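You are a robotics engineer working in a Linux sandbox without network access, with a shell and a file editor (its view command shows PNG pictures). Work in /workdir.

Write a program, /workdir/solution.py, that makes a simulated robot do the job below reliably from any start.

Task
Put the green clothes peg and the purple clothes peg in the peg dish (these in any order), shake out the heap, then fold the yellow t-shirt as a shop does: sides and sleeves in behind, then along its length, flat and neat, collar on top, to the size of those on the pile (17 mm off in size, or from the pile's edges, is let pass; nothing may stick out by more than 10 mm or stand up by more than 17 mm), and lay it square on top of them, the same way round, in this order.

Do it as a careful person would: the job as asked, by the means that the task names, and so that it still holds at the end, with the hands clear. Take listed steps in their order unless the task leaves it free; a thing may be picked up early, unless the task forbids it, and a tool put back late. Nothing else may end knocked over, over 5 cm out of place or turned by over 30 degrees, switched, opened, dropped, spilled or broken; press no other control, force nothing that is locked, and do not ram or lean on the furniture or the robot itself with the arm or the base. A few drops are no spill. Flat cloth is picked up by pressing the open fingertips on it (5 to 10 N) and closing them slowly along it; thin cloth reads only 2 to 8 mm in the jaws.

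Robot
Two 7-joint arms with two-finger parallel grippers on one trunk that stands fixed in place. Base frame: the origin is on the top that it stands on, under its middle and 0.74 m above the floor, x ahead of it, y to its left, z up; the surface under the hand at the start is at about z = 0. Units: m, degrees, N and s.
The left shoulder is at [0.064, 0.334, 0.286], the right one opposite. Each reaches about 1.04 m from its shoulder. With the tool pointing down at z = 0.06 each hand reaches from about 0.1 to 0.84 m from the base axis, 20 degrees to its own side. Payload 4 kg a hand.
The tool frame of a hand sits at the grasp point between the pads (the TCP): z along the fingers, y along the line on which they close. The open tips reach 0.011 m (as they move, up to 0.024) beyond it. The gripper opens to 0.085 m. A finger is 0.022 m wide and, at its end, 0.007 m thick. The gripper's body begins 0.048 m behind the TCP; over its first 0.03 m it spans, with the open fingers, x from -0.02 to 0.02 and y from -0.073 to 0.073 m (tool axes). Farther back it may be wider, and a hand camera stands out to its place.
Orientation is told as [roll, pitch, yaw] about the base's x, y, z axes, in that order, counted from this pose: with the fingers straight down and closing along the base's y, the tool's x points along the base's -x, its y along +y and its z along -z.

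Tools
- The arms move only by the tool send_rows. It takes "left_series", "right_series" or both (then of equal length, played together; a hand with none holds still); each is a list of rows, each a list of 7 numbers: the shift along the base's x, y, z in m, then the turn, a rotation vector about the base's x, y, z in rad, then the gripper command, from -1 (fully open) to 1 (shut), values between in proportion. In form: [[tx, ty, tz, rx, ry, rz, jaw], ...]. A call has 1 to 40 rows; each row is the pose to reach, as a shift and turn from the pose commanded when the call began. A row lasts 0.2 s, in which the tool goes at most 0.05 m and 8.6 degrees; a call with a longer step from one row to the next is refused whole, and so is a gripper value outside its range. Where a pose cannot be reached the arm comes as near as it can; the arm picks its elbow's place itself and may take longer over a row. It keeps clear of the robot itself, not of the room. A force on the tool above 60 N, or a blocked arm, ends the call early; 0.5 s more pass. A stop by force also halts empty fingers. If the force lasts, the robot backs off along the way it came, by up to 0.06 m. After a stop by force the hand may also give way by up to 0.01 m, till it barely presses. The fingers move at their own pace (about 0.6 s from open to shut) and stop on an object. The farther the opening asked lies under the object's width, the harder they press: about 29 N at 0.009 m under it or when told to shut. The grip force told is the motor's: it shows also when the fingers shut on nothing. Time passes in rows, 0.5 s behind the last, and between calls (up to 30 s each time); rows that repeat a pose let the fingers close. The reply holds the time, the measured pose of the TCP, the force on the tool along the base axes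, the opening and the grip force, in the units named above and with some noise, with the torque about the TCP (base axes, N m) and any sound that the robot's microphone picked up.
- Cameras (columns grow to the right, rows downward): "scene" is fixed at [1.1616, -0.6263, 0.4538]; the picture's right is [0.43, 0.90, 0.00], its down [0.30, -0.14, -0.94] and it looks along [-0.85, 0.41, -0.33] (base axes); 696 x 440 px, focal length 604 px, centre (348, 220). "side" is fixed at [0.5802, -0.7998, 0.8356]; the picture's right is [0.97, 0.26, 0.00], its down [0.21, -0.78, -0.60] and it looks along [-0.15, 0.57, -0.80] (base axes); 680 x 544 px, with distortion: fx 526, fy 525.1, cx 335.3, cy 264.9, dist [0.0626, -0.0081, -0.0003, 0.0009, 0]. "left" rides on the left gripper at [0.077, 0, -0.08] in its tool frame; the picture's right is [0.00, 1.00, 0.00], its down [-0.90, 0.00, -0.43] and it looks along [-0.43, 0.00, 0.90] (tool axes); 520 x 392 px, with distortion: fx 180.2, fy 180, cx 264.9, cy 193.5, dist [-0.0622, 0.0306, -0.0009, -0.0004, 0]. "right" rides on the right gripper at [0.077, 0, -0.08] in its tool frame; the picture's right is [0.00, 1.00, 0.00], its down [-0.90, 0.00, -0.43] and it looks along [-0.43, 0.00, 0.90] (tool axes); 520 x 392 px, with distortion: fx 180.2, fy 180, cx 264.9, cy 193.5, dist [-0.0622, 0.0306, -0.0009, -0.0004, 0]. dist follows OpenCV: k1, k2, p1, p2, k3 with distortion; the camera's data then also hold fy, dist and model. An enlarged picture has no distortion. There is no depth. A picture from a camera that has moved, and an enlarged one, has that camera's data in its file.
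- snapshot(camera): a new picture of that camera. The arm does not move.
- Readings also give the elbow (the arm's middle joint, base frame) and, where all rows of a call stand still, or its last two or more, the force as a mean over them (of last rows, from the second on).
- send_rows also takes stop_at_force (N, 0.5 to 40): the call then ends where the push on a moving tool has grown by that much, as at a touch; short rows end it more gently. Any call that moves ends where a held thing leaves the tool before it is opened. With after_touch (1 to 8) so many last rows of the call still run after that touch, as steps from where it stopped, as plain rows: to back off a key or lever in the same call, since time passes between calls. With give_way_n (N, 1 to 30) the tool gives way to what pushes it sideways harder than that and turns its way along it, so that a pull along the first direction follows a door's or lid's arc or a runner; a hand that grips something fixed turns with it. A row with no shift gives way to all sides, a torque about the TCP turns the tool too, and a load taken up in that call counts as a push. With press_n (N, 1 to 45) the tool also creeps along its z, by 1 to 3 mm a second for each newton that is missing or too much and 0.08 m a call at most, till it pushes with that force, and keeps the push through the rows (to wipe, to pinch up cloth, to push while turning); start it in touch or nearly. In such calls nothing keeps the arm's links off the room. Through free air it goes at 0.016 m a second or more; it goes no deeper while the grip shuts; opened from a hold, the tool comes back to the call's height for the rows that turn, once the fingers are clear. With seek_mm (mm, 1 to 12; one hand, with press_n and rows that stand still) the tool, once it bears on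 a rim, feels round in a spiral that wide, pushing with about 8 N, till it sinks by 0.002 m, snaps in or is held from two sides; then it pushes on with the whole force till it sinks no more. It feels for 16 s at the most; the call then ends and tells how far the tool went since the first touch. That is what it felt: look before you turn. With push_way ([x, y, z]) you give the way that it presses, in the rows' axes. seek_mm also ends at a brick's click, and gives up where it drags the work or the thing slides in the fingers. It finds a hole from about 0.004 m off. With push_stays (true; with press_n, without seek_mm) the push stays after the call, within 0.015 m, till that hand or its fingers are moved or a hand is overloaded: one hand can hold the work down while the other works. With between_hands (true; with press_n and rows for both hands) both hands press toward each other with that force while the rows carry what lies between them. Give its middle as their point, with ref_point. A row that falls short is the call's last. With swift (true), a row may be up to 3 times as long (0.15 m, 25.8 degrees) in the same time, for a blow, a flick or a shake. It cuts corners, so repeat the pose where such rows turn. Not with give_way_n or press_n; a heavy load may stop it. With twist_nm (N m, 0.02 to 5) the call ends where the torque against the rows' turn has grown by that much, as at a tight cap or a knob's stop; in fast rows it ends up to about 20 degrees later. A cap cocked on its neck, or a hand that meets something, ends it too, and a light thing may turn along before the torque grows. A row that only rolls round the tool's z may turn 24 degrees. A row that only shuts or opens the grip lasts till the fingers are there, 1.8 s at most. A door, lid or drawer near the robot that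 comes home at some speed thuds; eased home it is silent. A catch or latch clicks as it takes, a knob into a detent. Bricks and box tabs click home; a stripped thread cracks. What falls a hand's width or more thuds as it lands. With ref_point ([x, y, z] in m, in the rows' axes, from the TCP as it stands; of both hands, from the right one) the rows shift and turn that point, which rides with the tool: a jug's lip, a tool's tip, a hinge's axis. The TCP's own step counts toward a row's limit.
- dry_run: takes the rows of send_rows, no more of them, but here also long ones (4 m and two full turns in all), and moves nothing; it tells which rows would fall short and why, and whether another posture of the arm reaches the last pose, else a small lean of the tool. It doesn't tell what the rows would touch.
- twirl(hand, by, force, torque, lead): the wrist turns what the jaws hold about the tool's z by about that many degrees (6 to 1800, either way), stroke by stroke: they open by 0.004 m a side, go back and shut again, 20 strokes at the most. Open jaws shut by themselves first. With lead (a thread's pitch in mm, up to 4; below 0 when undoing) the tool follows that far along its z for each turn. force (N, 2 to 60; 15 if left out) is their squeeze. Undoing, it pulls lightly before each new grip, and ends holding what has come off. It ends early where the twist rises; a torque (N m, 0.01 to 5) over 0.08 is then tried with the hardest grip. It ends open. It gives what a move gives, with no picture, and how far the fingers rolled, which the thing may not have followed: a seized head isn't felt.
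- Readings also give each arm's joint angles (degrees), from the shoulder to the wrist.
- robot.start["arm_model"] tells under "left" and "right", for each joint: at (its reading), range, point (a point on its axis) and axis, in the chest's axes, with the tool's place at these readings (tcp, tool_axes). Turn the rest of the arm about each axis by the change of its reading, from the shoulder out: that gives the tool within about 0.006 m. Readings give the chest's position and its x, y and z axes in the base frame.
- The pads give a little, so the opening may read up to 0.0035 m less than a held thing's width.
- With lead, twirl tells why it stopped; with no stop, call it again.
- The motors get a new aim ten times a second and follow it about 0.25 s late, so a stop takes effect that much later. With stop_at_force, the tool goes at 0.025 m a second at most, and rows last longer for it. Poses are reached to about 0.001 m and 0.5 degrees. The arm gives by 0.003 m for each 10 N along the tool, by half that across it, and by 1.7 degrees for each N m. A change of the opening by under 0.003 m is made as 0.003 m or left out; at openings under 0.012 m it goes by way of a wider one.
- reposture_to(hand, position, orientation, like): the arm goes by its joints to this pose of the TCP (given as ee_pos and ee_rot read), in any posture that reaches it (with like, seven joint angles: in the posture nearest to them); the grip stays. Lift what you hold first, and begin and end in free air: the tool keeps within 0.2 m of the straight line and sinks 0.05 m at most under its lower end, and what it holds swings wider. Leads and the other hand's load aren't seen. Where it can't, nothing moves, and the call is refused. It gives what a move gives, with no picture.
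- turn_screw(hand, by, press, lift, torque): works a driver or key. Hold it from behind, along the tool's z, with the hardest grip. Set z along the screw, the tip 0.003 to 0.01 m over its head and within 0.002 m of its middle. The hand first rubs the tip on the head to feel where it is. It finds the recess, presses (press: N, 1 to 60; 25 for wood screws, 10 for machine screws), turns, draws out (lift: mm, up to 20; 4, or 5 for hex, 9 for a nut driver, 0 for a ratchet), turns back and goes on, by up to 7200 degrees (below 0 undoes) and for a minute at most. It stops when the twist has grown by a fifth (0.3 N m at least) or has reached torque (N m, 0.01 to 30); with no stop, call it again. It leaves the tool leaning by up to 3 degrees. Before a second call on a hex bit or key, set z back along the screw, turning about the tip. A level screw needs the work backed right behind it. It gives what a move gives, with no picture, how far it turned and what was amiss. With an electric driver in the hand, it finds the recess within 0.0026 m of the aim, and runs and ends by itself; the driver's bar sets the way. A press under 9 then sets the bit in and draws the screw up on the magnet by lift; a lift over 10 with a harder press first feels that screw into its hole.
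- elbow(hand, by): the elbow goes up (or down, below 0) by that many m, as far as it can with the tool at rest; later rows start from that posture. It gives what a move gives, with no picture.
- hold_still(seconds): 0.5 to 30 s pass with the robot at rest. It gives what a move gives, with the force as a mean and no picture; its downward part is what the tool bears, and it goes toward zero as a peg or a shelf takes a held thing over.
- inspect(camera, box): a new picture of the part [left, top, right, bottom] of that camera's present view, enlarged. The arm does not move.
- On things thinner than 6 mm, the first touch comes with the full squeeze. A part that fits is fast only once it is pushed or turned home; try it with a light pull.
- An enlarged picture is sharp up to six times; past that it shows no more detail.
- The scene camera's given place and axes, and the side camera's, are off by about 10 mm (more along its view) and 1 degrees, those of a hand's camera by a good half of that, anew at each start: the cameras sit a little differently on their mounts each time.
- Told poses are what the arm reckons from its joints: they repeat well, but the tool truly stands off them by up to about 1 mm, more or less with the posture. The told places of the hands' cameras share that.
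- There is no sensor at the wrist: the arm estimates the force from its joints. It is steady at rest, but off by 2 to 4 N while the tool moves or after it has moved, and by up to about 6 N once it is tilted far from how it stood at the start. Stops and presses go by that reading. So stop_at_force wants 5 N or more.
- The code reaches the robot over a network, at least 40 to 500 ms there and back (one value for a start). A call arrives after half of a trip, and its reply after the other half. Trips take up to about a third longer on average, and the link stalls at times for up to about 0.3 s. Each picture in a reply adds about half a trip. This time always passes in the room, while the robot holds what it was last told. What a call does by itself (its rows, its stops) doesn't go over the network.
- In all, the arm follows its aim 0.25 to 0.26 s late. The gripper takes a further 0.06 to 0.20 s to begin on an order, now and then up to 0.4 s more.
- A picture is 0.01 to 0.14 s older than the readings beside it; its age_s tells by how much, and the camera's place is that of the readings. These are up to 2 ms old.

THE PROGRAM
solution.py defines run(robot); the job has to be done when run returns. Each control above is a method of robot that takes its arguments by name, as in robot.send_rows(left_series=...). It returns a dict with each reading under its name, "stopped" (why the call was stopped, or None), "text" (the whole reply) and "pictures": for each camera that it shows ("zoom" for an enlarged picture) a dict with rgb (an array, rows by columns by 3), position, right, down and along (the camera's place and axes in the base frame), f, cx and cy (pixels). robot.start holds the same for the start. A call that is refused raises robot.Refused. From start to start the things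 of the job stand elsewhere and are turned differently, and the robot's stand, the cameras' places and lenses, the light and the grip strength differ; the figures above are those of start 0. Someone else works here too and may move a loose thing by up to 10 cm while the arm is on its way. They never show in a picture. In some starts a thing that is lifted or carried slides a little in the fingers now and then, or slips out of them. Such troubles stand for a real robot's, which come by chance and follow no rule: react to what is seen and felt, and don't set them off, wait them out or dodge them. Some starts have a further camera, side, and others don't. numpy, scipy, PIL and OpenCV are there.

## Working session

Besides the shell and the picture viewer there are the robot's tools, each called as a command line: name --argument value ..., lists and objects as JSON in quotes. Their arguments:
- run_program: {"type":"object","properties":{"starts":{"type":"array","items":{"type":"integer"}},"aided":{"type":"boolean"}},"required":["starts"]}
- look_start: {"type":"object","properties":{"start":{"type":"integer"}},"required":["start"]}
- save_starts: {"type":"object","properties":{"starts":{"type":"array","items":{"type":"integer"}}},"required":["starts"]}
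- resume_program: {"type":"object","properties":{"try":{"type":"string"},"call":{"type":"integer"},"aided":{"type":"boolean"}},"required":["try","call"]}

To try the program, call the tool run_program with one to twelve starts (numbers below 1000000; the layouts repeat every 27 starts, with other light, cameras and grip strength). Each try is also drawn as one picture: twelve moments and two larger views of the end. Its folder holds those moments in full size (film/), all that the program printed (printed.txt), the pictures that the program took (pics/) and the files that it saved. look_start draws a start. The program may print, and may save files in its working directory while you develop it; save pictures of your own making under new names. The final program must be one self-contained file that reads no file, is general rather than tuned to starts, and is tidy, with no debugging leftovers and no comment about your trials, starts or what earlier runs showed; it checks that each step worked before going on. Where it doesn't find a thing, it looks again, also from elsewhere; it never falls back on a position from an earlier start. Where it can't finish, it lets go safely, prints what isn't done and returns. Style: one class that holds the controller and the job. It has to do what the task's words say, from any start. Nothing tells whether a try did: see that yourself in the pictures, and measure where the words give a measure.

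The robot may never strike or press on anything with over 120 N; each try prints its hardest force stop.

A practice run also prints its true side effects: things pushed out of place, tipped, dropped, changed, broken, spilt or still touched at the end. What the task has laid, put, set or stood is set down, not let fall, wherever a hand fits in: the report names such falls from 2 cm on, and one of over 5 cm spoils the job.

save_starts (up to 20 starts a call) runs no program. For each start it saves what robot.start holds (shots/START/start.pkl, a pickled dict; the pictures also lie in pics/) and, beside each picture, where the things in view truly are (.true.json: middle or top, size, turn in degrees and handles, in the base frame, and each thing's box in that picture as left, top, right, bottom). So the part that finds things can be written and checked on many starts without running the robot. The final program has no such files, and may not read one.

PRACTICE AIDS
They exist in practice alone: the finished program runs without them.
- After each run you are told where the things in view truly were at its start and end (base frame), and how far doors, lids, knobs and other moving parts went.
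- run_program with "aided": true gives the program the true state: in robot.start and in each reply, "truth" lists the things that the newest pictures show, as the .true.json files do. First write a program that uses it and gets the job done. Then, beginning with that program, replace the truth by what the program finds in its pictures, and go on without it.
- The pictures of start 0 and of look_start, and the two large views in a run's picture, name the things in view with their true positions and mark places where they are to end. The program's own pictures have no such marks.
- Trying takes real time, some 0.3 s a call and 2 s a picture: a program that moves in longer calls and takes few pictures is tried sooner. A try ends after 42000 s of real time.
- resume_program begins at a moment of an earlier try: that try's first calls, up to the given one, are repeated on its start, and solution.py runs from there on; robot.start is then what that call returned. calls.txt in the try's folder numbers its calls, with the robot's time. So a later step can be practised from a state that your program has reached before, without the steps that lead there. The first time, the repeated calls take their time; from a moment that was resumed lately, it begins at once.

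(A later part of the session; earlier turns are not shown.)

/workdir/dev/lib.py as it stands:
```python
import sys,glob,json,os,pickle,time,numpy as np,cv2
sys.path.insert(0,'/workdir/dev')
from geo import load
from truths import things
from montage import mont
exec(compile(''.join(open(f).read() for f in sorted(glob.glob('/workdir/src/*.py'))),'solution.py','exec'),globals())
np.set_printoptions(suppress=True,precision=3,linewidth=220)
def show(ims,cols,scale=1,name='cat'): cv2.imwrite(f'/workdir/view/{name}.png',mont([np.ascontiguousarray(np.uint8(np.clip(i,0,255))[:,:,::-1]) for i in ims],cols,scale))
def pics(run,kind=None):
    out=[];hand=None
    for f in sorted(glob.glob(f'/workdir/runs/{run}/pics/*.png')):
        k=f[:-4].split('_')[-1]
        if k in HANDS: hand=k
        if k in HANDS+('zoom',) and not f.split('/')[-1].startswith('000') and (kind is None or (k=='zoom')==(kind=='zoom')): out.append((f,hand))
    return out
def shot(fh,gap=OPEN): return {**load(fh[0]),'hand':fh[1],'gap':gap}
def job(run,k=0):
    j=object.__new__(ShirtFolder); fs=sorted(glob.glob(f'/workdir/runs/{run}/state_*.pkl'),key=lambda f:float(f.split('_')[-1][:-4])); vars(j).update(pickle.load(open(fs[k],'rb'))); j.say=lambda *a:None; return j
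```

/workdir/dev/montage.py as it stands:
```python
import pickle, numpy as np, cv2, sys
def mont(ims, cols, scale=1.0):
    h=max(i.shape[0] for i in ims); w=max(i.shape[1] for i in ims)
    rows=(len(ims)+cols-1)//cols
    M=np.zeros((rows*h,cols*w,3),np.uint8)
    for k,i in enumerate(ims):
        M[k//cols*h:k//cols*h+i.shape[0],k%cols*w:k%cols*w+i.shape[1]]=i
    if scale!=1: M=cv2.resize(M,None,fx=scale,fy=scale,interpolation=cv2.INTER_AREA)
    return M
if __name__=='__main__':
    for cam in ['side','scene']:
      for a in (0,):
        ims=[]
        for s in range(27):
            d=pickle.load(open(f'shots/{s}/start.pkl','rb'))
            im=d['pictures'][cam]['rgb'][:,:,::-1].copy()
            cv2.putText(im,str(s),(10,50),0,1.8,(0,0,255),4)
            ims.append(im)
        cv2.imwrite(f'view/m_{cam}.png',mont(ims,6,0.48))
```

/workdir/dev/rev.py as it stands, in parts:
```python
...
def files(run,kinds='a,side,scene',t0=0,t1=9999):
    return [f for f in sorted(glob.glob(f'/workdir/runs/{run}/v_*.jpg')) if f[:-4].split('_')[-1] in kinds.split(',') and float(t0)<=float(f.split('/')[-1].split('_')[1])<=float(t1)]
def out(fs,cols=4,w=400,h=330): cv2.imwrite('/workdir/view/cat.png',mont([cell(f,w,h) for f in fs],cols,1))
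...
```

```bash
cd /workdir; ls runs | tail -15; cat dev/lg; grep -n "packet" -A40 runs/017_start47/log.txt | head -70 | cut -c1-520
```

```text
015_start196
015_start63
015_start85
016_start144
016_start190
016_start223
016_start27
016_start31
016_start48
017_start147
017_start29
017_start35
017_start47
017_start53
017_start55
#!/bin/bash
for r in "$@"; do echo "== $r"; grep -E -v '^\[[0-9]*s t=[0-9.]*\]    ' /workdir/runs/$r/log.txt | grep -E -v 'TRUTH|sites|calibr|survey|counter|\] (dish|pegs|put|pile)' | sed 's/array//g; s/  */ /g' | cut -c1-${W:-210}; grep SHORT /workdir/runs/$r/log.txt | sed 's/  */ /g' | cut -c1-420; done
191:[3646s t=485.9] packet [  0.5767  -0.087  168.8232] [0.1898 0.2143] 2.5813025573627733
192-[3679s t=498.6]    go 16 l [0.363, 0.035, 0.085, -12.136, -9.834, 78.823, 0.054] F[-0.2, 0.6, 0.6] g0.0541 J[17, 35, -22, 104, -2, 45, 66] r [0.333, -0.119, 0.085, -7.484, 13.711, 78.823, 0.054] F[-0.7, 1.7, 1.4] g0.053 J[18, 24, -5, 123, -23, 35, -105]
193-[3684s t=499.7] edge left 44 2.118033988749895
194-[3686s t=499.7] edge right 39 3.605551275463989
195-[3698s t=501.1]    pinch 2 l [0.346, 0.022, 0.038, -12.136, -9.834, 78.823, 0.054] F[-1.3, -1.0, 2.0] g0.0541 J[21, 40, -21, 107, -1, 37, 64] r [0.323, -0.1, 0.038, -6.321, 19.597, 78.823, 0.054] F[0.1, -0.4, 1.6] g0.053 J[9, 33, -16, 129, -36, 20, -90]
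196-[3738s t=502.5]    pinch 4 l [0.346, 0.022, 0.008, -12.136, -9.834, 78.823, 0.054] F[1.3, 0.9, 3.1] g0.0541 J[21, 44, -20, 108, -1, 33, 65] r [0.323, -0.1, 0.008, -7.484, 13.711, 78.823, 0.054] F[-1.1, -0.1, 5.0] g0.0537 J[20, 36, -8, 126, -32, 20, -97]
197-[3840s t=504.9]    pinch 5 l [0.32, 0.027, 0.003, -12.136, -9.834, 78.823, 0.0] F[-0.7, -0.3, 12.9] g0.0082 J[22, 42, -21, 112, -1, 30, 63] r [0.296, -0.095, 0.003, -7.484, 13.711, 78.823, 0.0] F[-0.3, -1.4, 13.0] g0.0095 J[20, 35, -10, 130, -34, 17, -97]
198-[3900s t=506.3]    turn_over 4 l [0.275, 0.036, 0.1, -3.489, -17.659, 78.823, 0.0] F[0.6, -0.8, -0.2] g0.0071 J[14, 22, -31, 128, -7, 23, 64] r [0.251, -0.086, 0.1, 2.326, 11.772, 78.823, 0.0] F[-0.5, 1.5, -0.1] g0.0092 J[49, 12, 6, 137, -22, 22, -125]
199-[4055s t=509.3]    turn_over 11 l [0.231, -0.113, 0.285, 3.21, -11.449, 105.635, 0.0] F[0.0, 0.5, -1.2] g0.0071 J[42, 17, -35, 89, 11, 64, -4] r [0.264, -0.231, 0.285, -4.815, 17.174, 105.635, 0.0] F[0.3, 1.2, 0.5] g0.0088 J[53, -14, 41, 118, -8, 73, -85]
200-[4314s t=513.3]    turn_over 11 l [0.287, -0.399, 0.244, 8.161, -20.035, 145.853, 0.0] F[0.9, -1.3, -0.6] g0.0071 J[62, 53, -36, 38, 34, 72, -50] r [0.39, -0.468, 0.244, -6.563, 11.701, 145.853, 0.0] F[-0.4, 1.0, 1.9] g0.0088 J[10, 24, 57, 95, -23, 85, 17] SHORT  [[0.2865, -0.3872, 0.2754], [0.392, -0.4729, 0.2678]] ['left_joint angles: [62.4, 53.6, -36.6, 38.2, 34.1, 72.4, -50.6]', 'left hand out of reach, approached as far as the arm can: row 11 (row 11: the arm would meet the other arm; short by 0.01 m and 1
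201-[4320s t=513.3] TRUTH {'centre': [0.334, -0.433, 0.181], 'corners': [[0.231, -0.443, 0.103], [0.392, -0.496, 0.196], [0.414, -0.462, 0.202], [0.271, -0.373, 0.273]], 'top_z': 0.282, 'own_corners': [[0.285, -0.431, 0.08], [0.355, -0.455, 0.078], [0.282, -0.416, 0.176], [0.377, -0.445, 0.149]], 'lies_open': 0.1, 'neck': [0.347, -0.415, 0.054]}
202-[4411s t=515.0]    turn_over 11 l [0.191, -0.539, 0.062, -4.335, -32.212, 145.853, 0.0] F[1.2, 0.4, 0.0] g0.0071 J[63, 57, -37, 41, 33, 60, -53] r [0.294, -0.609, 0.062, 14.033, 20.69, 145.853, 0.0] F[-0.8, 1.5, 1.7] g0.0088 J[0, 20, 58, 107, -27, 72, 34] SHORT  [[0.2531, -0.4349, 0.2317], [0.3531, -0.5239, 0.2312]] ['left_joint angles: [63.4, 57.3, -37.3, 41.5, 33.2, 60.9, -53.8]', 'left hand out of reach, approached as far as the arm can: row 3 (row 3: the arm would meet the other arm; short by 0.006 m and 0.
203-[4455s t=515.8]    move 8 l [0.191, -0.539, 0.062, -4.335, -32.212, 145.853, 0.0] F[1.7, -2.6, -1.1] g0.0071 J[63, 57, -37, 41, 33, 60, -54] r [0.294, -0.609, 0.062, 14.033, 20.69, 145.853, 0.0] F[-1.9, 1.6, 2.0] g0.0088 J[-2, 20, 58, 109, -29, 69, 38] SHORT  [[0.2524, -0.4377, 0.2303], [0.3423, -0.5395, 0.2188]] ['left_joint angles: [63.5, 57.3, -37.1, 41.8, 33.3, 60.1, -54.1]', 'left hand out of reach, approached as far as the arm can: row 1 (row 1: the arm would meet the other arm; short by 0.024 m and 2.0 d
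204-[4562s t=517.8]    release 12 l [0.237, -0.474, 0.068, 1.523, -29.961, 146.04, 0.024] F[1.7, 2.5, 0.2] g0.0241 J[63, 57, -37, 41, 33, 60, -53] r [0.327, -0.56, 0.059, -4.951, 3.389, 145.605, 0.024] F[-0.3, -0.1, -0.2] g0.0235 J[-14, 17, 43, 108, -24, 67, 34] SHORT  [[0.2507, -0.4379, 0.2313], [0.3361, -0.5498, 0.2206]] ['left_joint angles: [63.6, 57.4, -37.3, 41.4, 33.1, 60.4, -53.9]', 'left hand out of reach, approached as far as the arm can: row 1 (row 1: the arm would meet the other arm; short by 0.013 m and
205-[4615s t=519.4]    move 11 l [0.237, -0.474, 0.068, 1.523, -29.961, 146.04, 0.024] F[0.6, 0.4, 1.3] g0.0241 J[65, 59, -37, 37, 32, 59, -53] r [0.327, -0.56, 0.059, -4.951, 3.389, 145.605, 0.024] F[-0.2, 0.5, 1.1] g0.0235 J[-9, 20, 41, 107, -13, 64, 21] SHORT  [[0.2364, -0.4625, 0.2294], [0.3295, -0.5615, 0.2042]] ['left_joint angles: [65.0, 59.7, -37.9, 37.9, 32.1, 59.0, -53.3]', 'left hand out of reach, approached as far as the arm can: row 4 (row 4: the arm would meet the other arm; short by 0.011 m and 0.0 d
206-[4622s t=521.0]    release 4 l [0.237, -0.474, 0.289, -5.185, -39.683, 146.1, 0.024] F[1.7, -2.1, 0.2] g0.0241 J[56, 53, -45, 45, 25, 51, -49] r [0.327, -0.56, 0.261, -5.198, 3.559, 145.6, 0.024] F[-1.1, 0.8, -0.7] g0.0235 J[-7, 14, 41, 97, -8, 77, 17]
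207-[4656s t=530.1]    go 10 l [0.399, 0.3, 0.328, -0.1, -0.1, 180.0, 0.024] F[2.1, 0.7, -0.9] g0.0241 J[0, 4, -5, 93, 0, 82, -5] r [0.222, -0.491, 0.144, 0.0, 0.0, 145.853, 0.085] F[-1.0, 0.8, 0.0] g0.0853 J[-20, 3, 26, 137, -2, 40, 14]
208-[4720s t=532.1]    pat 7 r [0.222, -0.491, 0.104, 0.0, 0.0, 145.853, 0.085] F[-1.0, 0.9, 0.4] g0.0853 J[-27, 10, 20, 140, -7, 29, 19]
209-[4789s t=534.2]    pat 7 r [0.195, -0.531, 0.104, 0.0, 0.0, 145.853, 0.085] F[0.2, 0.3, 0.1] g0.0853 J[-37, 12, 22, 138, -9, 30, 32]
210-[4855s t=536.4]    pat 8 r [0.248, -0.567, 0.104, 0.0, 0.0, 145.853, 0.085] F[0.5, 1.5, -0.4] g0.0853 J[-35, 18, 20, 129, -11, 34, 30]
211-[4916s t=538.6]    pat 8 r [0.301, -0.603, 0.104, 0.0, 0.0, 145.853, 0.085] F[0.6, 0.0, -0.1] g0.0853 J[-33, 24, 19, 118, -12, 39, 27]
212-[4980s t=540.6]    pat 7 r [0.328, -0.563, 0.104, 0.0, 0.0, 145.853, 0.085] F[0.4, -1.3, -0.2] g0.0853 J[-25, 23, 20, 120, -13, 38, 20]
213-[5029s t=542.7]    go 7 l [0.399, 0.3, 0.328, -0.1, -0.1, 180.0, 0.024] F[1.8, 0.3, -0.9] g0.0241 J[0, 4, -5, 93, 0, 82, -5] r [0.218, -0.498, 0.295, 7.089, -3.707, 152.393, 0.085] F[0.2, 1.1, 0.6] g0.0853 J[-21, -17, 20, 120, 4, 68, 12]
214-[5039s t=543.8] TRUTH {'centre': [0.298, -0.501, 0.074], 'corners': [[0.19, -0.502, 0.073], [0.334, -0.6, 0.067], [0.399, -0.454, 0.038], [0.308, -0.392, 0.05]], 'top_z': 0.115, 'own_corners': [[0.272, -0.449, 0.055], [0.353, -0.501, 0.058], [0.246, -0.494, 0.063], [0.325, -0.521, 0.064]], 'lies_open': 0.2, 'neck': [0.35, -0.428, 0.042]}
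215-[5041s t=543.8] placed [-0.0054  0.0041 -0.0736  0.0049] False [[-90, -90, -88, -86], [93, 97, 99, 98]] [-0.0945 -0.0414] [0.0993 0.1194]
216-[5045s t=546.0]    dev_stereo 2 r [0.251, -0.436, 0.295, 7.089, -3.707, 152.393, 0.085] F[-0.1, 0.3, 0.3] g0.0853 J[-19, -18, 6, 121, 2, 68, -3]
217-[5051s t=547.2] TROUBLE Traceback (most recent call last):
218-  File "solution.py", line 1485, in tidy_shirt
219-    return self.fold_shirt()
220-           ~~~~~~~~~~~~~~~^^
221-  File "solution.py", line 1478, in fold_shirt
222-    self.check_pile()
223-    ~~~~~~~~~~~~~~~^^
224-  File "solution.py", line 1416, in check_pile
225-    raise RuntimeError('the shirt does not lie square on the pile')
226-RuntimeError: the shirt does not lie square on the pile
227-
228-[5057s t=549.5]    go 7 l [0.4, 0.3, 0.34, 0.0, 0.0, 180.0, 0.085] F[0.8, 0.8, 2.9] g0.0853 J[0, 4, -5, 93, 0, 81, -5] r [0.4, -0.3, 0.34, 0.0, 0.0, 180.0, 0.085] F[-0.5, 0.0, 0.4] g0.0853 J[-4, 4, -10, 93, 0, 82, -5]
229-[5147s t=549.5] sites [(2.42, [0.501, -0.229, 150.0]), (2.5, [0.452, 0.039, -135.0]), (2.68, [0.464, 0.039, -135.0]), (3.01, [0.184, -0.251, 60.0]), (3.32, [0.466, -0.263, 120.0]), (3.47, [0.162, -0.009, -30.0]), (3.82, [0.366, 0.101, -120.0]), (4.04, [0.398, -0.299, 105.0]), (4.12, [0.236, 0.027, -45.0]), (4.56, [0.301, -0.19, -15.0]), (4.58, [0.375, -0.332, 90.0]), (4.6, [0.354, 0.088, -120.0]), (4.83, [0.514, -0.239, 135.0])]
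230-[5223s t=581.7]    go 8 l [0.4, 0.3, 0.34, 0.0, 0.0, 180.0, 0.085] F[0.6, 0.8, 2.9] g0.0853 J[0, 4, -5, 93, 0, 81, -5] r [0.229, -0.495, 0.33, 7.948, -0.911, 173.464, 0.085] F[1.0, 0.3, -0.3] g0.0853 J[-22, -16, 21, 113, 1, 76, 35]
231-[5233s t=582.9] TRUTH {'centre': [0.298, -0.501, 0.074], 'corners': [[0.19, -0.502, 0.073], [0.334, -0.6, 0.067], [0.399, -0.454, 0.038], [0.308, -0.392, 0.05]], 'top_z': 0.115, 'own_corners': [[0.272, -0.449, 0.055], [0.353, -0.501, 0.058], [0.246, -0.494, 0.063], [0.325, -0.521, 0.064]], 'lies_open': 0.2, 'neck': [0.35, -0.428, 0.042]}
--
573:[15798s t=1424.1] packet [  0.599   -0.108  166.2419] [0.1861 0.2116] 2.567251754629741
574-[15837s t=1437.5]    go 17 l [0.39, 0.024, 0.085, -12.567, -9.277, 76.242, 0.054] F[-0.7, 0.8, 2.0] g0.0541 J[13, 40, -28, 97, 4, 50, 63] r [0.356, -0.129, 0.085, -6.859, 14.034, 76.242, 0.054] F[-0.8, 1.3, 1.2] g0.0544 J[17, 26, -2, 120, -24, 37, -103]
575-[15842s t=1438.6] edge left 45 4.123105625617661
576-[15844s t=1438.6] edge right 46 5.0
577-[15853s t=1440.0]    pinch 2 l [0.373, 0.011, 0.038, -12.567, -9.277, 76.242, 0.054] F[-2.4, -0.1, 2.5] g0.0541 J[17, 44, -27, 100, 5, 42, 61] r [0.346, -0.11, 0.038, -5.432, 19.862, 76.242, 0.054] F[0.7, -0.8, 1.3] g0.0544 J[8, 33, -13, 126, -36, 23, -89]
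578-[15886s t=1441.4]    pinch 4 l [0.373, 0.011, 0.008, -12.567, -9.277, 76.242, 0.054] F[-2.2, 1.5, 6.3] g0.0544 J[17, 47, -26, 101, 7, 38, 61] r [0.346, -0.11, 0.008, -6.859, 14.034, 76.242, 0.054] F[0.1, -0.9, 4.9] g0.0547 J[18, 37, -5, 124, -33, 22, -96]
579-[15971s t=1443.6]    pinch 5 l [0.347, 0.018, 0.003, -12.567, -9.277, 76.242, 0.0] F[2.3, -0.1, 11.1] g0.0075 J[18, 45, -26, 106, 6, 35, 60] r [0.32, -0.103, 0.003, -6.859, 14.034, 76.242, 0.0] F[-1.0, 1.4, 13.4] g0.0075 J[19, 35, -7, 127, -35, 20, -96]
580-[16034s t=1445.0]    turn_over 4 l [0.302, 0.029, 0.1, -2.854, -11.656, 76.242, 0.0] F[0.6, -0.8, 1.5] g0.0071 J[19, 25, -30, 119, 4, 31, 54] r [0.275, -0.093, 0.1, -1.547, 18.91, 76.242, 0.0] F[1.0, 1.9, -0.7] g0.0071 J[20, 15, -10, 136, -38, 24, -99]
581-[16134s t=1448.0]    turn_over 11 l [0.247, -0.115, 0.285, 2.883, -11.528, 104.01, 0.0] F[1.7, -0.4, -0.3] g0.0071 J[39, 18, -36, 88, 11, 64, 0] r [0.28, -0.233, 0.285, -4.324, 17.292, 104.01, 0.0] F[0.5, 1.3, 0.7] g0.0071 J[22, -8, 20, 116, -15, 75, -74]
582-[16242s t=1450.9]    turn_over 11 l [0.286, -0.4, 0.244, 8.094, -20.062, 145.663, 0.0] F[0.7, -0.4, 0.6] g0.0071 J[68, 52, -18, 37, 19, 70, -46] r [0.39, -0.467, 0.244, -6.524, 11.723, 145.663, 0.0] F[-0.4, 1.4, 1.7] g0.0071 J[-5, 19, 33, 94, -15, 81, 7]
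583-[16246s t=1450.9] TRUTH {'centre': [0.333, -0.436, 0.174], 'corners': [[0.239, -0.422, 0.089], [0.384, -0.509, 0.075], [0.413, -0.465, 0.202], [0.271, -0.375, 0.256]], 'top_z': 0.273, 'own_corners': [[0.297, -0.428, 0.069], [0.361, -0.462, 0.068], [0.29, -0.417, 0.156], [0.322, -0.438, 0.15]], 'lies_open': 0.09, 'neck': [0.342, -0.423, 0.057]}
584-[16361s t=1454.0]    turn_over 11 l [0.19, -0.54, 0.062, -4.442, -32.198, 145.663, 0.0] F[2.0, 1.6, 6.8] g0.0071 J[72, 74, -23, 28, 13, 48, -45] r [0.294, -0.608, 0.062, 14.102, 20.643, 145.663, 0.0] F[-0.6, 0.9, 8.6] g0.0071 J[-48, 38, 29, 110, -42, 62, 70]
585-[16448s t=1456.3]    release 7 l [0.173, -0.565, 0.069, -2.059, -34.925, 145.663, 0.024] F[2.6, 3.1, 3.6] g0.0241 J[75, 76, -22, 21, 13, 50, -45] r [0.277, -0.632, 0.058, 0.0, 0.0, 145.663, 0.024] F[0.8, 1.8, 1.8] g0.0245 J[-41, 29, 24, 116, -25, 42, 48] SHORT  [[0.1799, -0.5442, 0.0932], [0.2786, -0.6304, 0.0921]] ['left_joint angles: [75.4, 76.6, -22.6, 21.7, 13.6, 50.9, -45.9]', 'left hand out of reach, approached as far as the arm can: row 5 (row 5: the arm would meet the other arm; short by 0.004 m and 1.0
586-[16488s t=1457.5]    move 3 l [0.173, -0.565, 0.069, -2.059, -34.925, 145.663, 0.024] F[1.6, 1.2, 8.0] g0.0241 J[76, 75, -21, 25, 14, 45, -48] r [0.277, -0.632, 0.058, 0.0, 0.0, 145.663, 0.024] F[0.7, 3.4, 11.0] g0.0248 J[-35, 29, 26, 118, -22, 36, 42]
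587-[16531s t=1459.0]    release 4 l [0.173, -0.565, 0.149, -8.827, -44.834, 145.663, 0.024] F[1.8, -1.3, 3.3] g0.0241 J[67, 67, -29, 41, 10, 32, -42] r [0.277, -0.632, 0.138, 0.0, 0.0, 145.663, 0.024] F[0.9, 2.1, -0.6] g0.0245 J[-30, 21, 32, 113, -14, 49, 35]
588-[16563s t=1469.3]    go 10 l [0.4, 0.3, 0.328, 0.0, -0.1, 180.1, 0.024] F[-0.9, 1.3, 3.1] g0.0241 J[2, 4, -2, 93, 0, 81, -5] r [0.221, -0.491, 0.144, 0.0, 0.0, 145.663, 0.085] F[0.5, 1.6, 0.3] g0.0853 J[-22, 3, 24, 137, -2, 40, 13]
589-[16590s t=1471.4]    pat 7 r [0.221, -0.491, 0.104, 0.0, 0.0, 145.663, 0.085] F[0.3, 1.8, -0.3] g0.0853 J[-27, 10, 20, 141, -7, 29, 20]
590-[16618s t=1473.4]    pat 7 r [0.194, -0.531, 0.104, 0.0, 0.0, 145.663, 0.085] F[0.0, 1.6, -1.2] g0.0853 J[-37, 12, 22, 139, -9, 30, 33]
591-[16651s t=1475.6]    pat 8 r [0.247, -0.567, 0.104, 0.0, 0.0, 145.663, 0.085] F[0.2, 2.2, -0.6] g0.0853 J[-35, 18, 21, 129, -11, 34, 30]
592-[16683s t=1477.8]    pat 8 r [0.3, -0.603, 0.104, 0.0, 0.0, 145.663, 0.085] F[0.2, 1.1, 0.2] g0.0853 J[-33, 24, 19, 118, -12, 39, 27]
593-[16718s t=1479.8]    pat 7 r [0.327, -0.563, 0.104, 0.0, 0.0, 145.663, 0.085] F[0.1, 1.2, -1.1] g0.0853 J[-25, 23, 21, 120, -13, 39, 21]
594-[16723s t=1481.9]    go 7 l [0.4, 0.3, 0.328, 0.0, -0.1, 180.1, 0.024] F[-0.7, 1.3, 3.1] g0.0241 J[2, 4, -2, 93, 0, 81, -5] r [0.218, -0.498, 0.295, 7.087, -3.712, 152.357, 0.085] F[-0.4, 0.8, -0.3] g0.0853 J[-21, -18, 20, 120, 4, 68, 12]
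595-[16732s t=1483.0] TRUTH {'centre': [0.258, -0.546, 0.067], 'corners': [[0.139, -0.584, 0.066], [0.285, -0.666, 0.059], [0.376, -0.482, 0.059], [0.228, -0.417, 0.056]], 'top_z': 0.089, 'own_corners': [[0.276, -0.449, 0.056], [0.346, -0.486, 0.058], [0.227, -0.508, 0.065], [0.262, -0.517, 0.066]], 'lies_open': 0.26, 'neck': [0.316, -0.446, 0.055]}
596-[16735s t=1483.0] placed [ 0.0002 -0.0064  0.0101 -0.0135] True [[-85, -88, -92, -95, -98, -99], [90, 88, 88, 89, 88, 84]] [-0.0995 -0.1269] [0.0908 0.101 ]
597-[16739s t=1485.7]    dev_stereo 2 r [0.25, -0.436, 0.295, 7.087, -3.712, 152.357, 0.085] F[-1.3, 0.3, -0.4] g0.0853 J[-18, -18, 7, 121, 2, 68, -2]
598-[16750s t=1489.3]    go 7 l [0.4, 0.3, 0.34, 0.0, 0.0, 180.0, 0.085] F[-0.7, 0.6, 2.1] g0.0853 J[2, 4, -2, 93, 0, 81, -5] r [0.4, -0.3, 0.34, 0.0, 0.0, 180.0, 0.085] F[-0.2, 1.2, 0.2] g0.0853 J[-4, 4, -10, 93, 0, 82, -6]
```

```bash
cd /workdir; grep -n "packet" -A30 runs/017_start29/log.txt | head -70 | cut -c1-420
```

```text
159:[3143s t=382.3] packet [  0.5864   0.0571 223.9984] [0.194  0.2139] 2.636529960077972
160-[3175s t=393.9]    go 13 l [0.369, -0.055, 0.085, -3.026, -11.263, 133.998, 0.054] F[0.9, 0.6, 2.9] g0.0544 J[30, 36, -20, 100, 3, 38, -3] r [0.48, -0.166, 0.084, -19.697, 6.002, 133.998, 0.054] F[0.3, 0.7, 1.4] g0.0536 J[14, 45, 0, 82, -11, 70, -53]
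161-[3179s t=395.1] edge left 28 2.8284271247461903
162-[3181s t=395.1] edge right 40 6.555664084966109
163-[3194s t=396.6]    pinch 2 l [0.365, -0.071, 0.037, 1.142, -15.579, 133.998, 0.054] F[-1.4, 0.2, 1.9] g0.0544 J[33, 40, -18, 108, 5, 21, -5] r [0.453, -0.158, 0.039, -19.697, 6.002, 133.998, 0.054] F[0.4, 0.3, 1.0] g0.0536 J[15, 46, 0, 89, -12, 61, -53]
164-[3247s t=398.1]    pinch 4 l [0.365, -0.071, 0.007, -3.026, -11.263, 133.998, 0.054] F[-0.5, 0.8, 5.9] g0.0548 J[34, 45, -17, 101, 5, 28, -5] r [0.453, -0.158, 0.009, -19.697, 6.002, 133.998, 0.054] F[-0.2, 0.7, 4.8] g0.054 J[15, 49, 0, 90, -12, 58, -52]
165-[3426s t=400.3]    pinch 5 l [0.345, -0.089, 0.002, -3.026, -11.263, 133.998, 0.0] F[0.5, 0.8, 11.1] g0.0084 J[38, 45, -16, 101, 4, 27, -7] r [0.433, -0.177, 0.004, -19.697, 6.002, 133.998, 0.0] F[0.3, 3.2, 13.0] g0.01 J[13, 47, 0, 94, -12, 56, -50]
166-[3557s t=401.9]    turn_over 4 l [0.312, -0.121, 0.1, 8.336, -8.632, 133.998, 0.0] F[0.8, 0.9, 0.2] g0.0076 J[59, 32, -5, 101, 10, 35, -25] r [0.4, -0.209, 0.1, -12.503, 12.948, 133.998, 0.0] F[0.9, 1.3, 0.8] g0.0092 J[4, 29, -2, 108, -16, 54, -42]
167-[3678s t=404.3]    turn_over 9 l [0.352, -0.277, 0.285, 12.544, -15.359, 136.493, 0.0] F[0.8, -0.2, -0.4] g0.0076 J[64, 37, -4, 57, 9, 67, -26] r [0.444, -0.36, 0.285, -9.587, 9.505, 136.493, 0.0] F[0.6, 1.8, 0.4] g0.0092 J[-8, 20, 4, 83, -8, 88, -30]
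168-[3768s t=406.6]    turn_over 8 l [0.491, -0.436, 0.244, 28.447, -31.476, 140.236, 0.0] F[1.2, 0.0, 2.0] g0.0076 J[65, 56, 2, 39, 13, 44, -30] r [0.588, -0.514, 0.244, 0.0, 0.0, 140.236, 0.0] F[-1.2, 1.9, 0.8] g0.0092 J[-16, 36, 5, 62, -2, 81, -18]
169-[3773s t=406.6] TRUTH {'centre': [0.543, -0.48, 0.173], 'corners': [[0.576, -0.566, 0.083], [0.623, -0.53, 0.081], [0.55, -0.406, 0.082], [0.465, -0.421, 0.235]], 'top_z': 0.273, 'own_corners': [[0.512, -0.497, 0.083], [0.575, -0.524, 0.072], [0.532, -0.449, 0.127], [0.555, -0.496, 0.146]], 'lies_open': 0.11, 'neck': [0.564, -0.458, 0.053]}
170-[3911s t=409.9]    turn_over 11 l [0.383, -0.567, 0.062, 21.831, -44.516, 140.236, 0.0] F[1.3, 2.9, 7.7] g0.0076 J[73, 74, 4, 35, 10, 20, -42] r [0.48, -0.644, 0.062, 15.991, 19.217, 140.236, 0.0] F[-0.5, 2.3, 10.1] g0.0092 J[-55, 46, -5, 85, -25, 56, 27]
171-[4037s t=411.9]    release 7 l [0.363, -0.59, 0.07, 32.309, -45.74, 140.236, 0.024] F[-0.4, 3.4, 4.9] g0.024 J[83, 79, 23, 30, 14, 21, -60] r [0.46, -0.667, 0.058, 0.0, 0.0, 140.236, 0.024] F[-1.7, 1.9, 10.9] g0.0248 J[-34, 42, 9, 87, -8, 50, 6]
172-[4173s t=413.9]    release 4 l [0.363, -0.59, 0.15, 23.859, -46.514, 140.236, 0.024] F[0.1, 2.0, 1.2] g0.0236 J[76, 72, 6, 27, 9, 29, -43] r [0.46, -0.667, 0.138, 0.0, 0.0, 140.236, 0.024] F[-0.1, -0.3, -0.2] g0.024 J[-34, 36, 10, 83, -6, 61, 6]
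173-[4241s t=424.1]    go 9 l [0.4, 0.3, 0.328, 0.0, -0.1, 180.0, 0.024] F[0.8, -0.1, 0.4] g0.0236 J[3, 4, -1, 94, 0, 81, -4] r [0.418, -0.521, 0.144, 0.0, 0.0, 140.236, 0.085] F[1.0, 0.9, 0.4] g0.0852 J[-23, 23, 6, 107, -3, 49, -7]
174-[4295s t=426.2]    pat 7 r [0.418, -0.521, 0.104, 0.0, 0.0, 140.236, 0.085] F[-1.2, 1.5, -0.5] g0.0852 J[-23, 27, 6, 110, -4, 42, -6]
175-[4352s t=428.2]    pat 7 r [0.387, -0.558, 0.104, 0.0, 0.0, 140.236, 0.085] F[-0.3, 1.6, 1.1] g0.0852 J[-29, 26, 7, 112, -4, 41, 0]
176-[4416s t=430.4]    pat 8 r [0.437, -0.599, 0.104, 0.0, 0.0, 140.236, 0.085] F[-0.4, 0.4, -0.6] g0.0852 J[-30, 33, 7, 99, -5, 47, 1]
177-[4475s t=432.6]    pat 8 r [0.486, -0.64, 0.104, 0.0, 0.0, 140.236, 0.085] F[1.0, 1.4, 0.2] g0.0852 J[-31, 39, 7, 86, -5, 54, 1]
178-[4540s t=434.7]    pat 7 r [0.516, -0.603, 0.104, 0.0, 0.0, 140.236, 0.085] F[-0.2, 0.2, 0.5] g0.0852 J[-26, 40, 7, 84, -5, 55, -3]
179-[4555s t=436.8]    go 7 l [0.4, 0.3, 0.328, 0.0, -0.1, 180.0, 0.024] F[0.9, -0.2, 0.5] g0.0236 J[3, 4, -1, 94, 0, 81, -4] r [0.422, -0.517, 0.295, 5.687, -5.627, 135.304, 0.085] F[0.9, 0.5, 2.7] g0.0852 J[-16, 8, 10, 98, 1, 66, -18]
180-[4567s t=437.9] TRUTH {'centre': [0.455, -0.594, 0.067], 'corners': [[0.326, -0.616, 0.061], [0.463, -0.716, 0.072], [0.594, -0.567, 0.07], [0.469, -0.457, 0.065]], 'top_z': 0.088, 'own_corners': [[0.488, -0.539, 0.057], [0.547, -0.56, 0.058], [0.474, -0.53, 0.07], [0.497, -0.59, 0.064]], 'lies_open': 0.29, 'neck': [0.53, -0.489, 0.055]}
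181-[4569s t=437.9] placed [-0.0155  0.0056  0.0166 -0.0142] True [[-79, -81, -80, -78, -77, -76], [99, 98, 97, 100, 102, 101]] [-0.0818 -0.1326] [0.1022 0.1003]
182-[4577s t=441.1]    dev_stereo 2 r [0.471, -0.468, 0.295, 5.687, -5.627, 135.304, 0.085] F[-0.3, 1.6, 0.6] g0.0852 J[-10, 12, 7, 93, 2, 67, -28]
183-[4594s t=445.6]    go 8 l [0.4, 0.3, 0.34, 0.0, 0.0, 180.0, 0.085] F[1.1, -0.1, 1.5] g0.0852 J[3, 4, -1, 94, 0, 81, -4] r [0.4, -0.3, 0.34, 0.0, 0.0, 180.0, 0.085] F[0.5, -0.3, 1.4] g0.0852 J[0, 4, -5, 93, 0, 81, -5]
```

```bash
cd /workdir; ls runs/017_start29 | head -80; cat dev/rev.py; cat dev/fin.py
```

```text
calls.txt
film
film.png
log.txt
pics
printed.txt
solution.py
state_164.pkl
state_222.pkl
state_265.pkl
state_296.pkl
state_324.pkl
state_349.pkl
state_375.pkl
state_382.pkl
state_438.pkl
state_62.pkl
stereo_0378.0.pkl
stereo_0442.2.pkl
v_0163.9_a.jpg
v_0163.9_scene.jpg
v_0163.9_side.jpg
v_0208.6_scene.jpg
v_0208.6_side.jpg
v_0222.2_a.jpg
v_0222.2_scene.jpg
v_0222.2_side.jpg
v_0251.7_scene.jpg
v_0251.7_side.jpg
v_0265.3_a.jpg
v_0265.3_scene.jpg
v_0265.3_side.jpg
v_0296.3_a.jpg
v_0296.3_scene.jpg
v_0296.3_side.jpg
v_0324.1_a.jpg
v_0324.1_scene.jpg
v_0324.1_side.jpg
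v_0349.2_a.jpg
v_0349.2_scene.jpg
v_0349.2_side.jpg
v_0374.6_a.jpg
v_0374.6_scene.jpg
v_0374.6_side.jpg
v_0406.6_scene.jpg
v_0406.6_side.jpg
v_0437.9_a.jpg
v_0437.9_scene.jpg
v_0437.9_side.jpg
"""rev.py run [kinds] [from] [to]: montage of the dev pictures of a try"""
import sys,glob,cv2,numpy as np
sys.path.insert(0,'/workdir/dev')
from montage import mont
def cell(f,w=400,h=330):
    im=cv2.imread(f)
    if f.endswith('_a.jpg'):
        b,g,r=np.moveaxis(np.int32(im),2,0); red=cv2.erode(np.uint8((b<.55*g)&(g>.66*r)&(g>50)),np.ones((9,9)))>0; y,x=np.nonzero(red)
        if len(x): cx,cy=(x.min()+x.max())//2,(y.min()+y.max())//2; r=max(np.ptp(x),np.ptp(y))//2+40; im=cv2.getRectSubPix(im,(int(2*r*w/h),int(2*r)),(float(cx),float(cy)))
    k=min(w/im.shape[1],h/im.shape[0]); im=cv2.resize(im,None,fx=k,fy=k,interpolation=cv2.INTER_AREA); out=np.zeros((h,w,3),'u1'); out[:im.shape[0],:im.shape[1]]=im[:h,:w]
    cv2.putText(out,f.split('/')[-2].split('start')[1]+' '+f.split('/')[-1][2:-4],(3,14),0,.5,(255,255,255),1); return out
def files(run,kinds='a,side,scene',t0=0,t1=9999):
    return [f for f in sorted(glob.glob(f'/workdir/runs/{run}/v_*.jpg')) if f[:-4].split('_')[-1] in kinds.split(',') and float(t0)<=float(f.split('/')[-1].split('_')[1])<=float(t1)]
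def out(fs,cols=4,w=400,h=330): cv2.imwrite('/workdir/view/cat.png',mont([cell(f,w,h) for f in fs],cols,1))
if __name__=='__main__':
    fs=[f for r in sys.argv[1].split(',') for f in files(r,*sys.argv[2:])]; print(len(fs)); out(fs,5 if len(fs)>16 else 4,*((360,300) if len(fs)>16 else (400,330)))
"""fin.py run...: true final corners of the yellow shirt in the true pile's frame"""
from lib import *
import ast,re
fr=lambda t:np.array([*t['centre'][:2],t['yaw']+90])
for run in sys.argv[1:]:
    n=int(run.split('start')[1]); L=[l for l in open(f'/workdir/runs/{run}/log.txt') if 'TRUTH' in l]
    if not L: continue
    d=ast.literal_eval(L[-1][L[-1].index('{'):]); p=things(n%27).get('folded blue t-shirt'); F=fr(p) if p else job(run,-1).pile
    I=lambda k:np.int32(np.round(inner(F,np.array(d[k])[...,:2])*1000)).tolist()
    print(run,'centre',I('centre'),'corners',I('corners'),'own',I('own_corners'),'neck',I('neck'),'top',d['top_z'],p and p['size'])
```

```bash
cd /workdir; sed -n 199,206p runs/017_start47/log.txt | cut -c250-900; cat runs/017_start47/printed.txt | head -20; cat runs/017_start29/printed.txt | head
```

```text
, -85]
85, 17] SHORT  [[0.2865, -0.3872, 0.2754], [0.392, -0.4729, 0.2678]] ['left_joint angles: [62.4, 53.6, -36.6, 38.2, 34.1, 72.4, -50.6]', 'left hand out of reach, approached as far as the arm can: row 11 (row 11: the arm would meet the other arm; short by 0.01 m and 1.0 degrees)', 'right_joint angles: [10.5, 24.1, 57.3, 95.5, -23.2, 85.3, 17.3]']
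82, -0.416, 0.176], [0.377, -0.445, 0.149]], 'lies_open': 0.1, 'neck': [0.347, -0.415, 0.054]}
2, 34] SHORT  [[0.2531, -0.4349, 0.2317], [0.3531, -0.5239, 0.2312]] ['left_joint angles: [63.4, 57.3, -37.3, 41.5, 33.2, 60.9, -53.8]', 'left hand out of reach, approached as far as the arm can: row 3 (row 3: the arm would meet the other arm; short by 0.006 m and 0.0 degrees)', 'right_joint angles: [0.8, 20.7, 58.4, 107.0, -27.6, 72.8, 34.2]']
38] SHORT  [[0.2524, -0.4377, 0.2303], [0.3423, -0.5395, 0.2188]] ['left_joint angles: [63.5, 57.3, -37.1, 41.8, 33.3, 60.1, -54.1]', 'left hand out of reach, approached as far as the arm can: row 1 (row 1: the arm would meet the other arm; short by 0.024 m and 2.0 degrees)', 'right_joint angles: [-2.4, 20.5, 58.2, 109.8, -29.1, 69.1, 38.6]']
, 67, 34] SHORT  [[0.2507, -0.4379, 0.2313], [0.3361, -0.5498, 0.2206]] ['left_joint angles: [63.6, 57.4, -37.3, 41.4, 33.1, 60.4, -53.9]', 'left hand out of reach, approached as far as the arm can: row 1 (row 1: the arm would meet the other arm; short by 0.013 m and 0.0 degrees)', 'right_joint angles: [-14.0, 17.5, 43.9, 108.8, -24.0, 67.0, 34.0]']
21] SHORT  [[0.2364, -0.4625, 0.2294], [0.3295, -0.5615, 0.2042]] ['left_joint angles: [65.0, 59.7, -37.9, 37.9, 32.1, 59.0, -53.3]', 'left hand out of reach, approached as far as the arm can: row 4 (row 4: the arm would meet the other arm; short by 0.011 m and 0.0 degrees)', 'right_joint angles: [-9.2, 20.4, 41.3, 107.2, -13.0, 64.1, 21.3]']
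17]
Beginning the shirt again: the shirt does not lie square on the pile.
Beginning the shirt again: the shirt does not lie flat.
The shirt lies on the pile, its edges within 14 mm of the others.
took 16750 s ....................................................................................................................................................................................................................................................................................................................................................................................................................................................................................................................................................................................................................................................................................................................................................................................................................................................................................................................................................................................................................................................................................................................................................................................................................................................................................................................................................
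The shirt lies on the pile, its edges within 17 mm of the others.
took 4594 s ....................................................................................................................................................................................................................................................................................................................................................................................................................................................................................................................................................................................................................................................................................................................................................................................................................................................................................................................................................................................................................................................................................................................................................................................................................................................................................................................................................
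```

```bash
cd /workdir/dev; python3 - <<'E'
import rev
fs=[]
for r,t in (('017_start29',370),('017_start53',0),('017_start55',0),('017_start35',0),('017_start47',1400)):
    f=rev.files(r,'a,side,scene',t,9999)
    a=[x for x in f if x.endswith('_a.jpg')]
    last=a[-1][:-6]
    fs+= [a[-2], a[-1]]+[x for x in f if x.startswith(last) and not x.endswith('_a.jpg')]
    while len(fs)%4: fs.append(fs[-1])
rev.out(fs,4,420,330)
E
```

```text
(no output)
```

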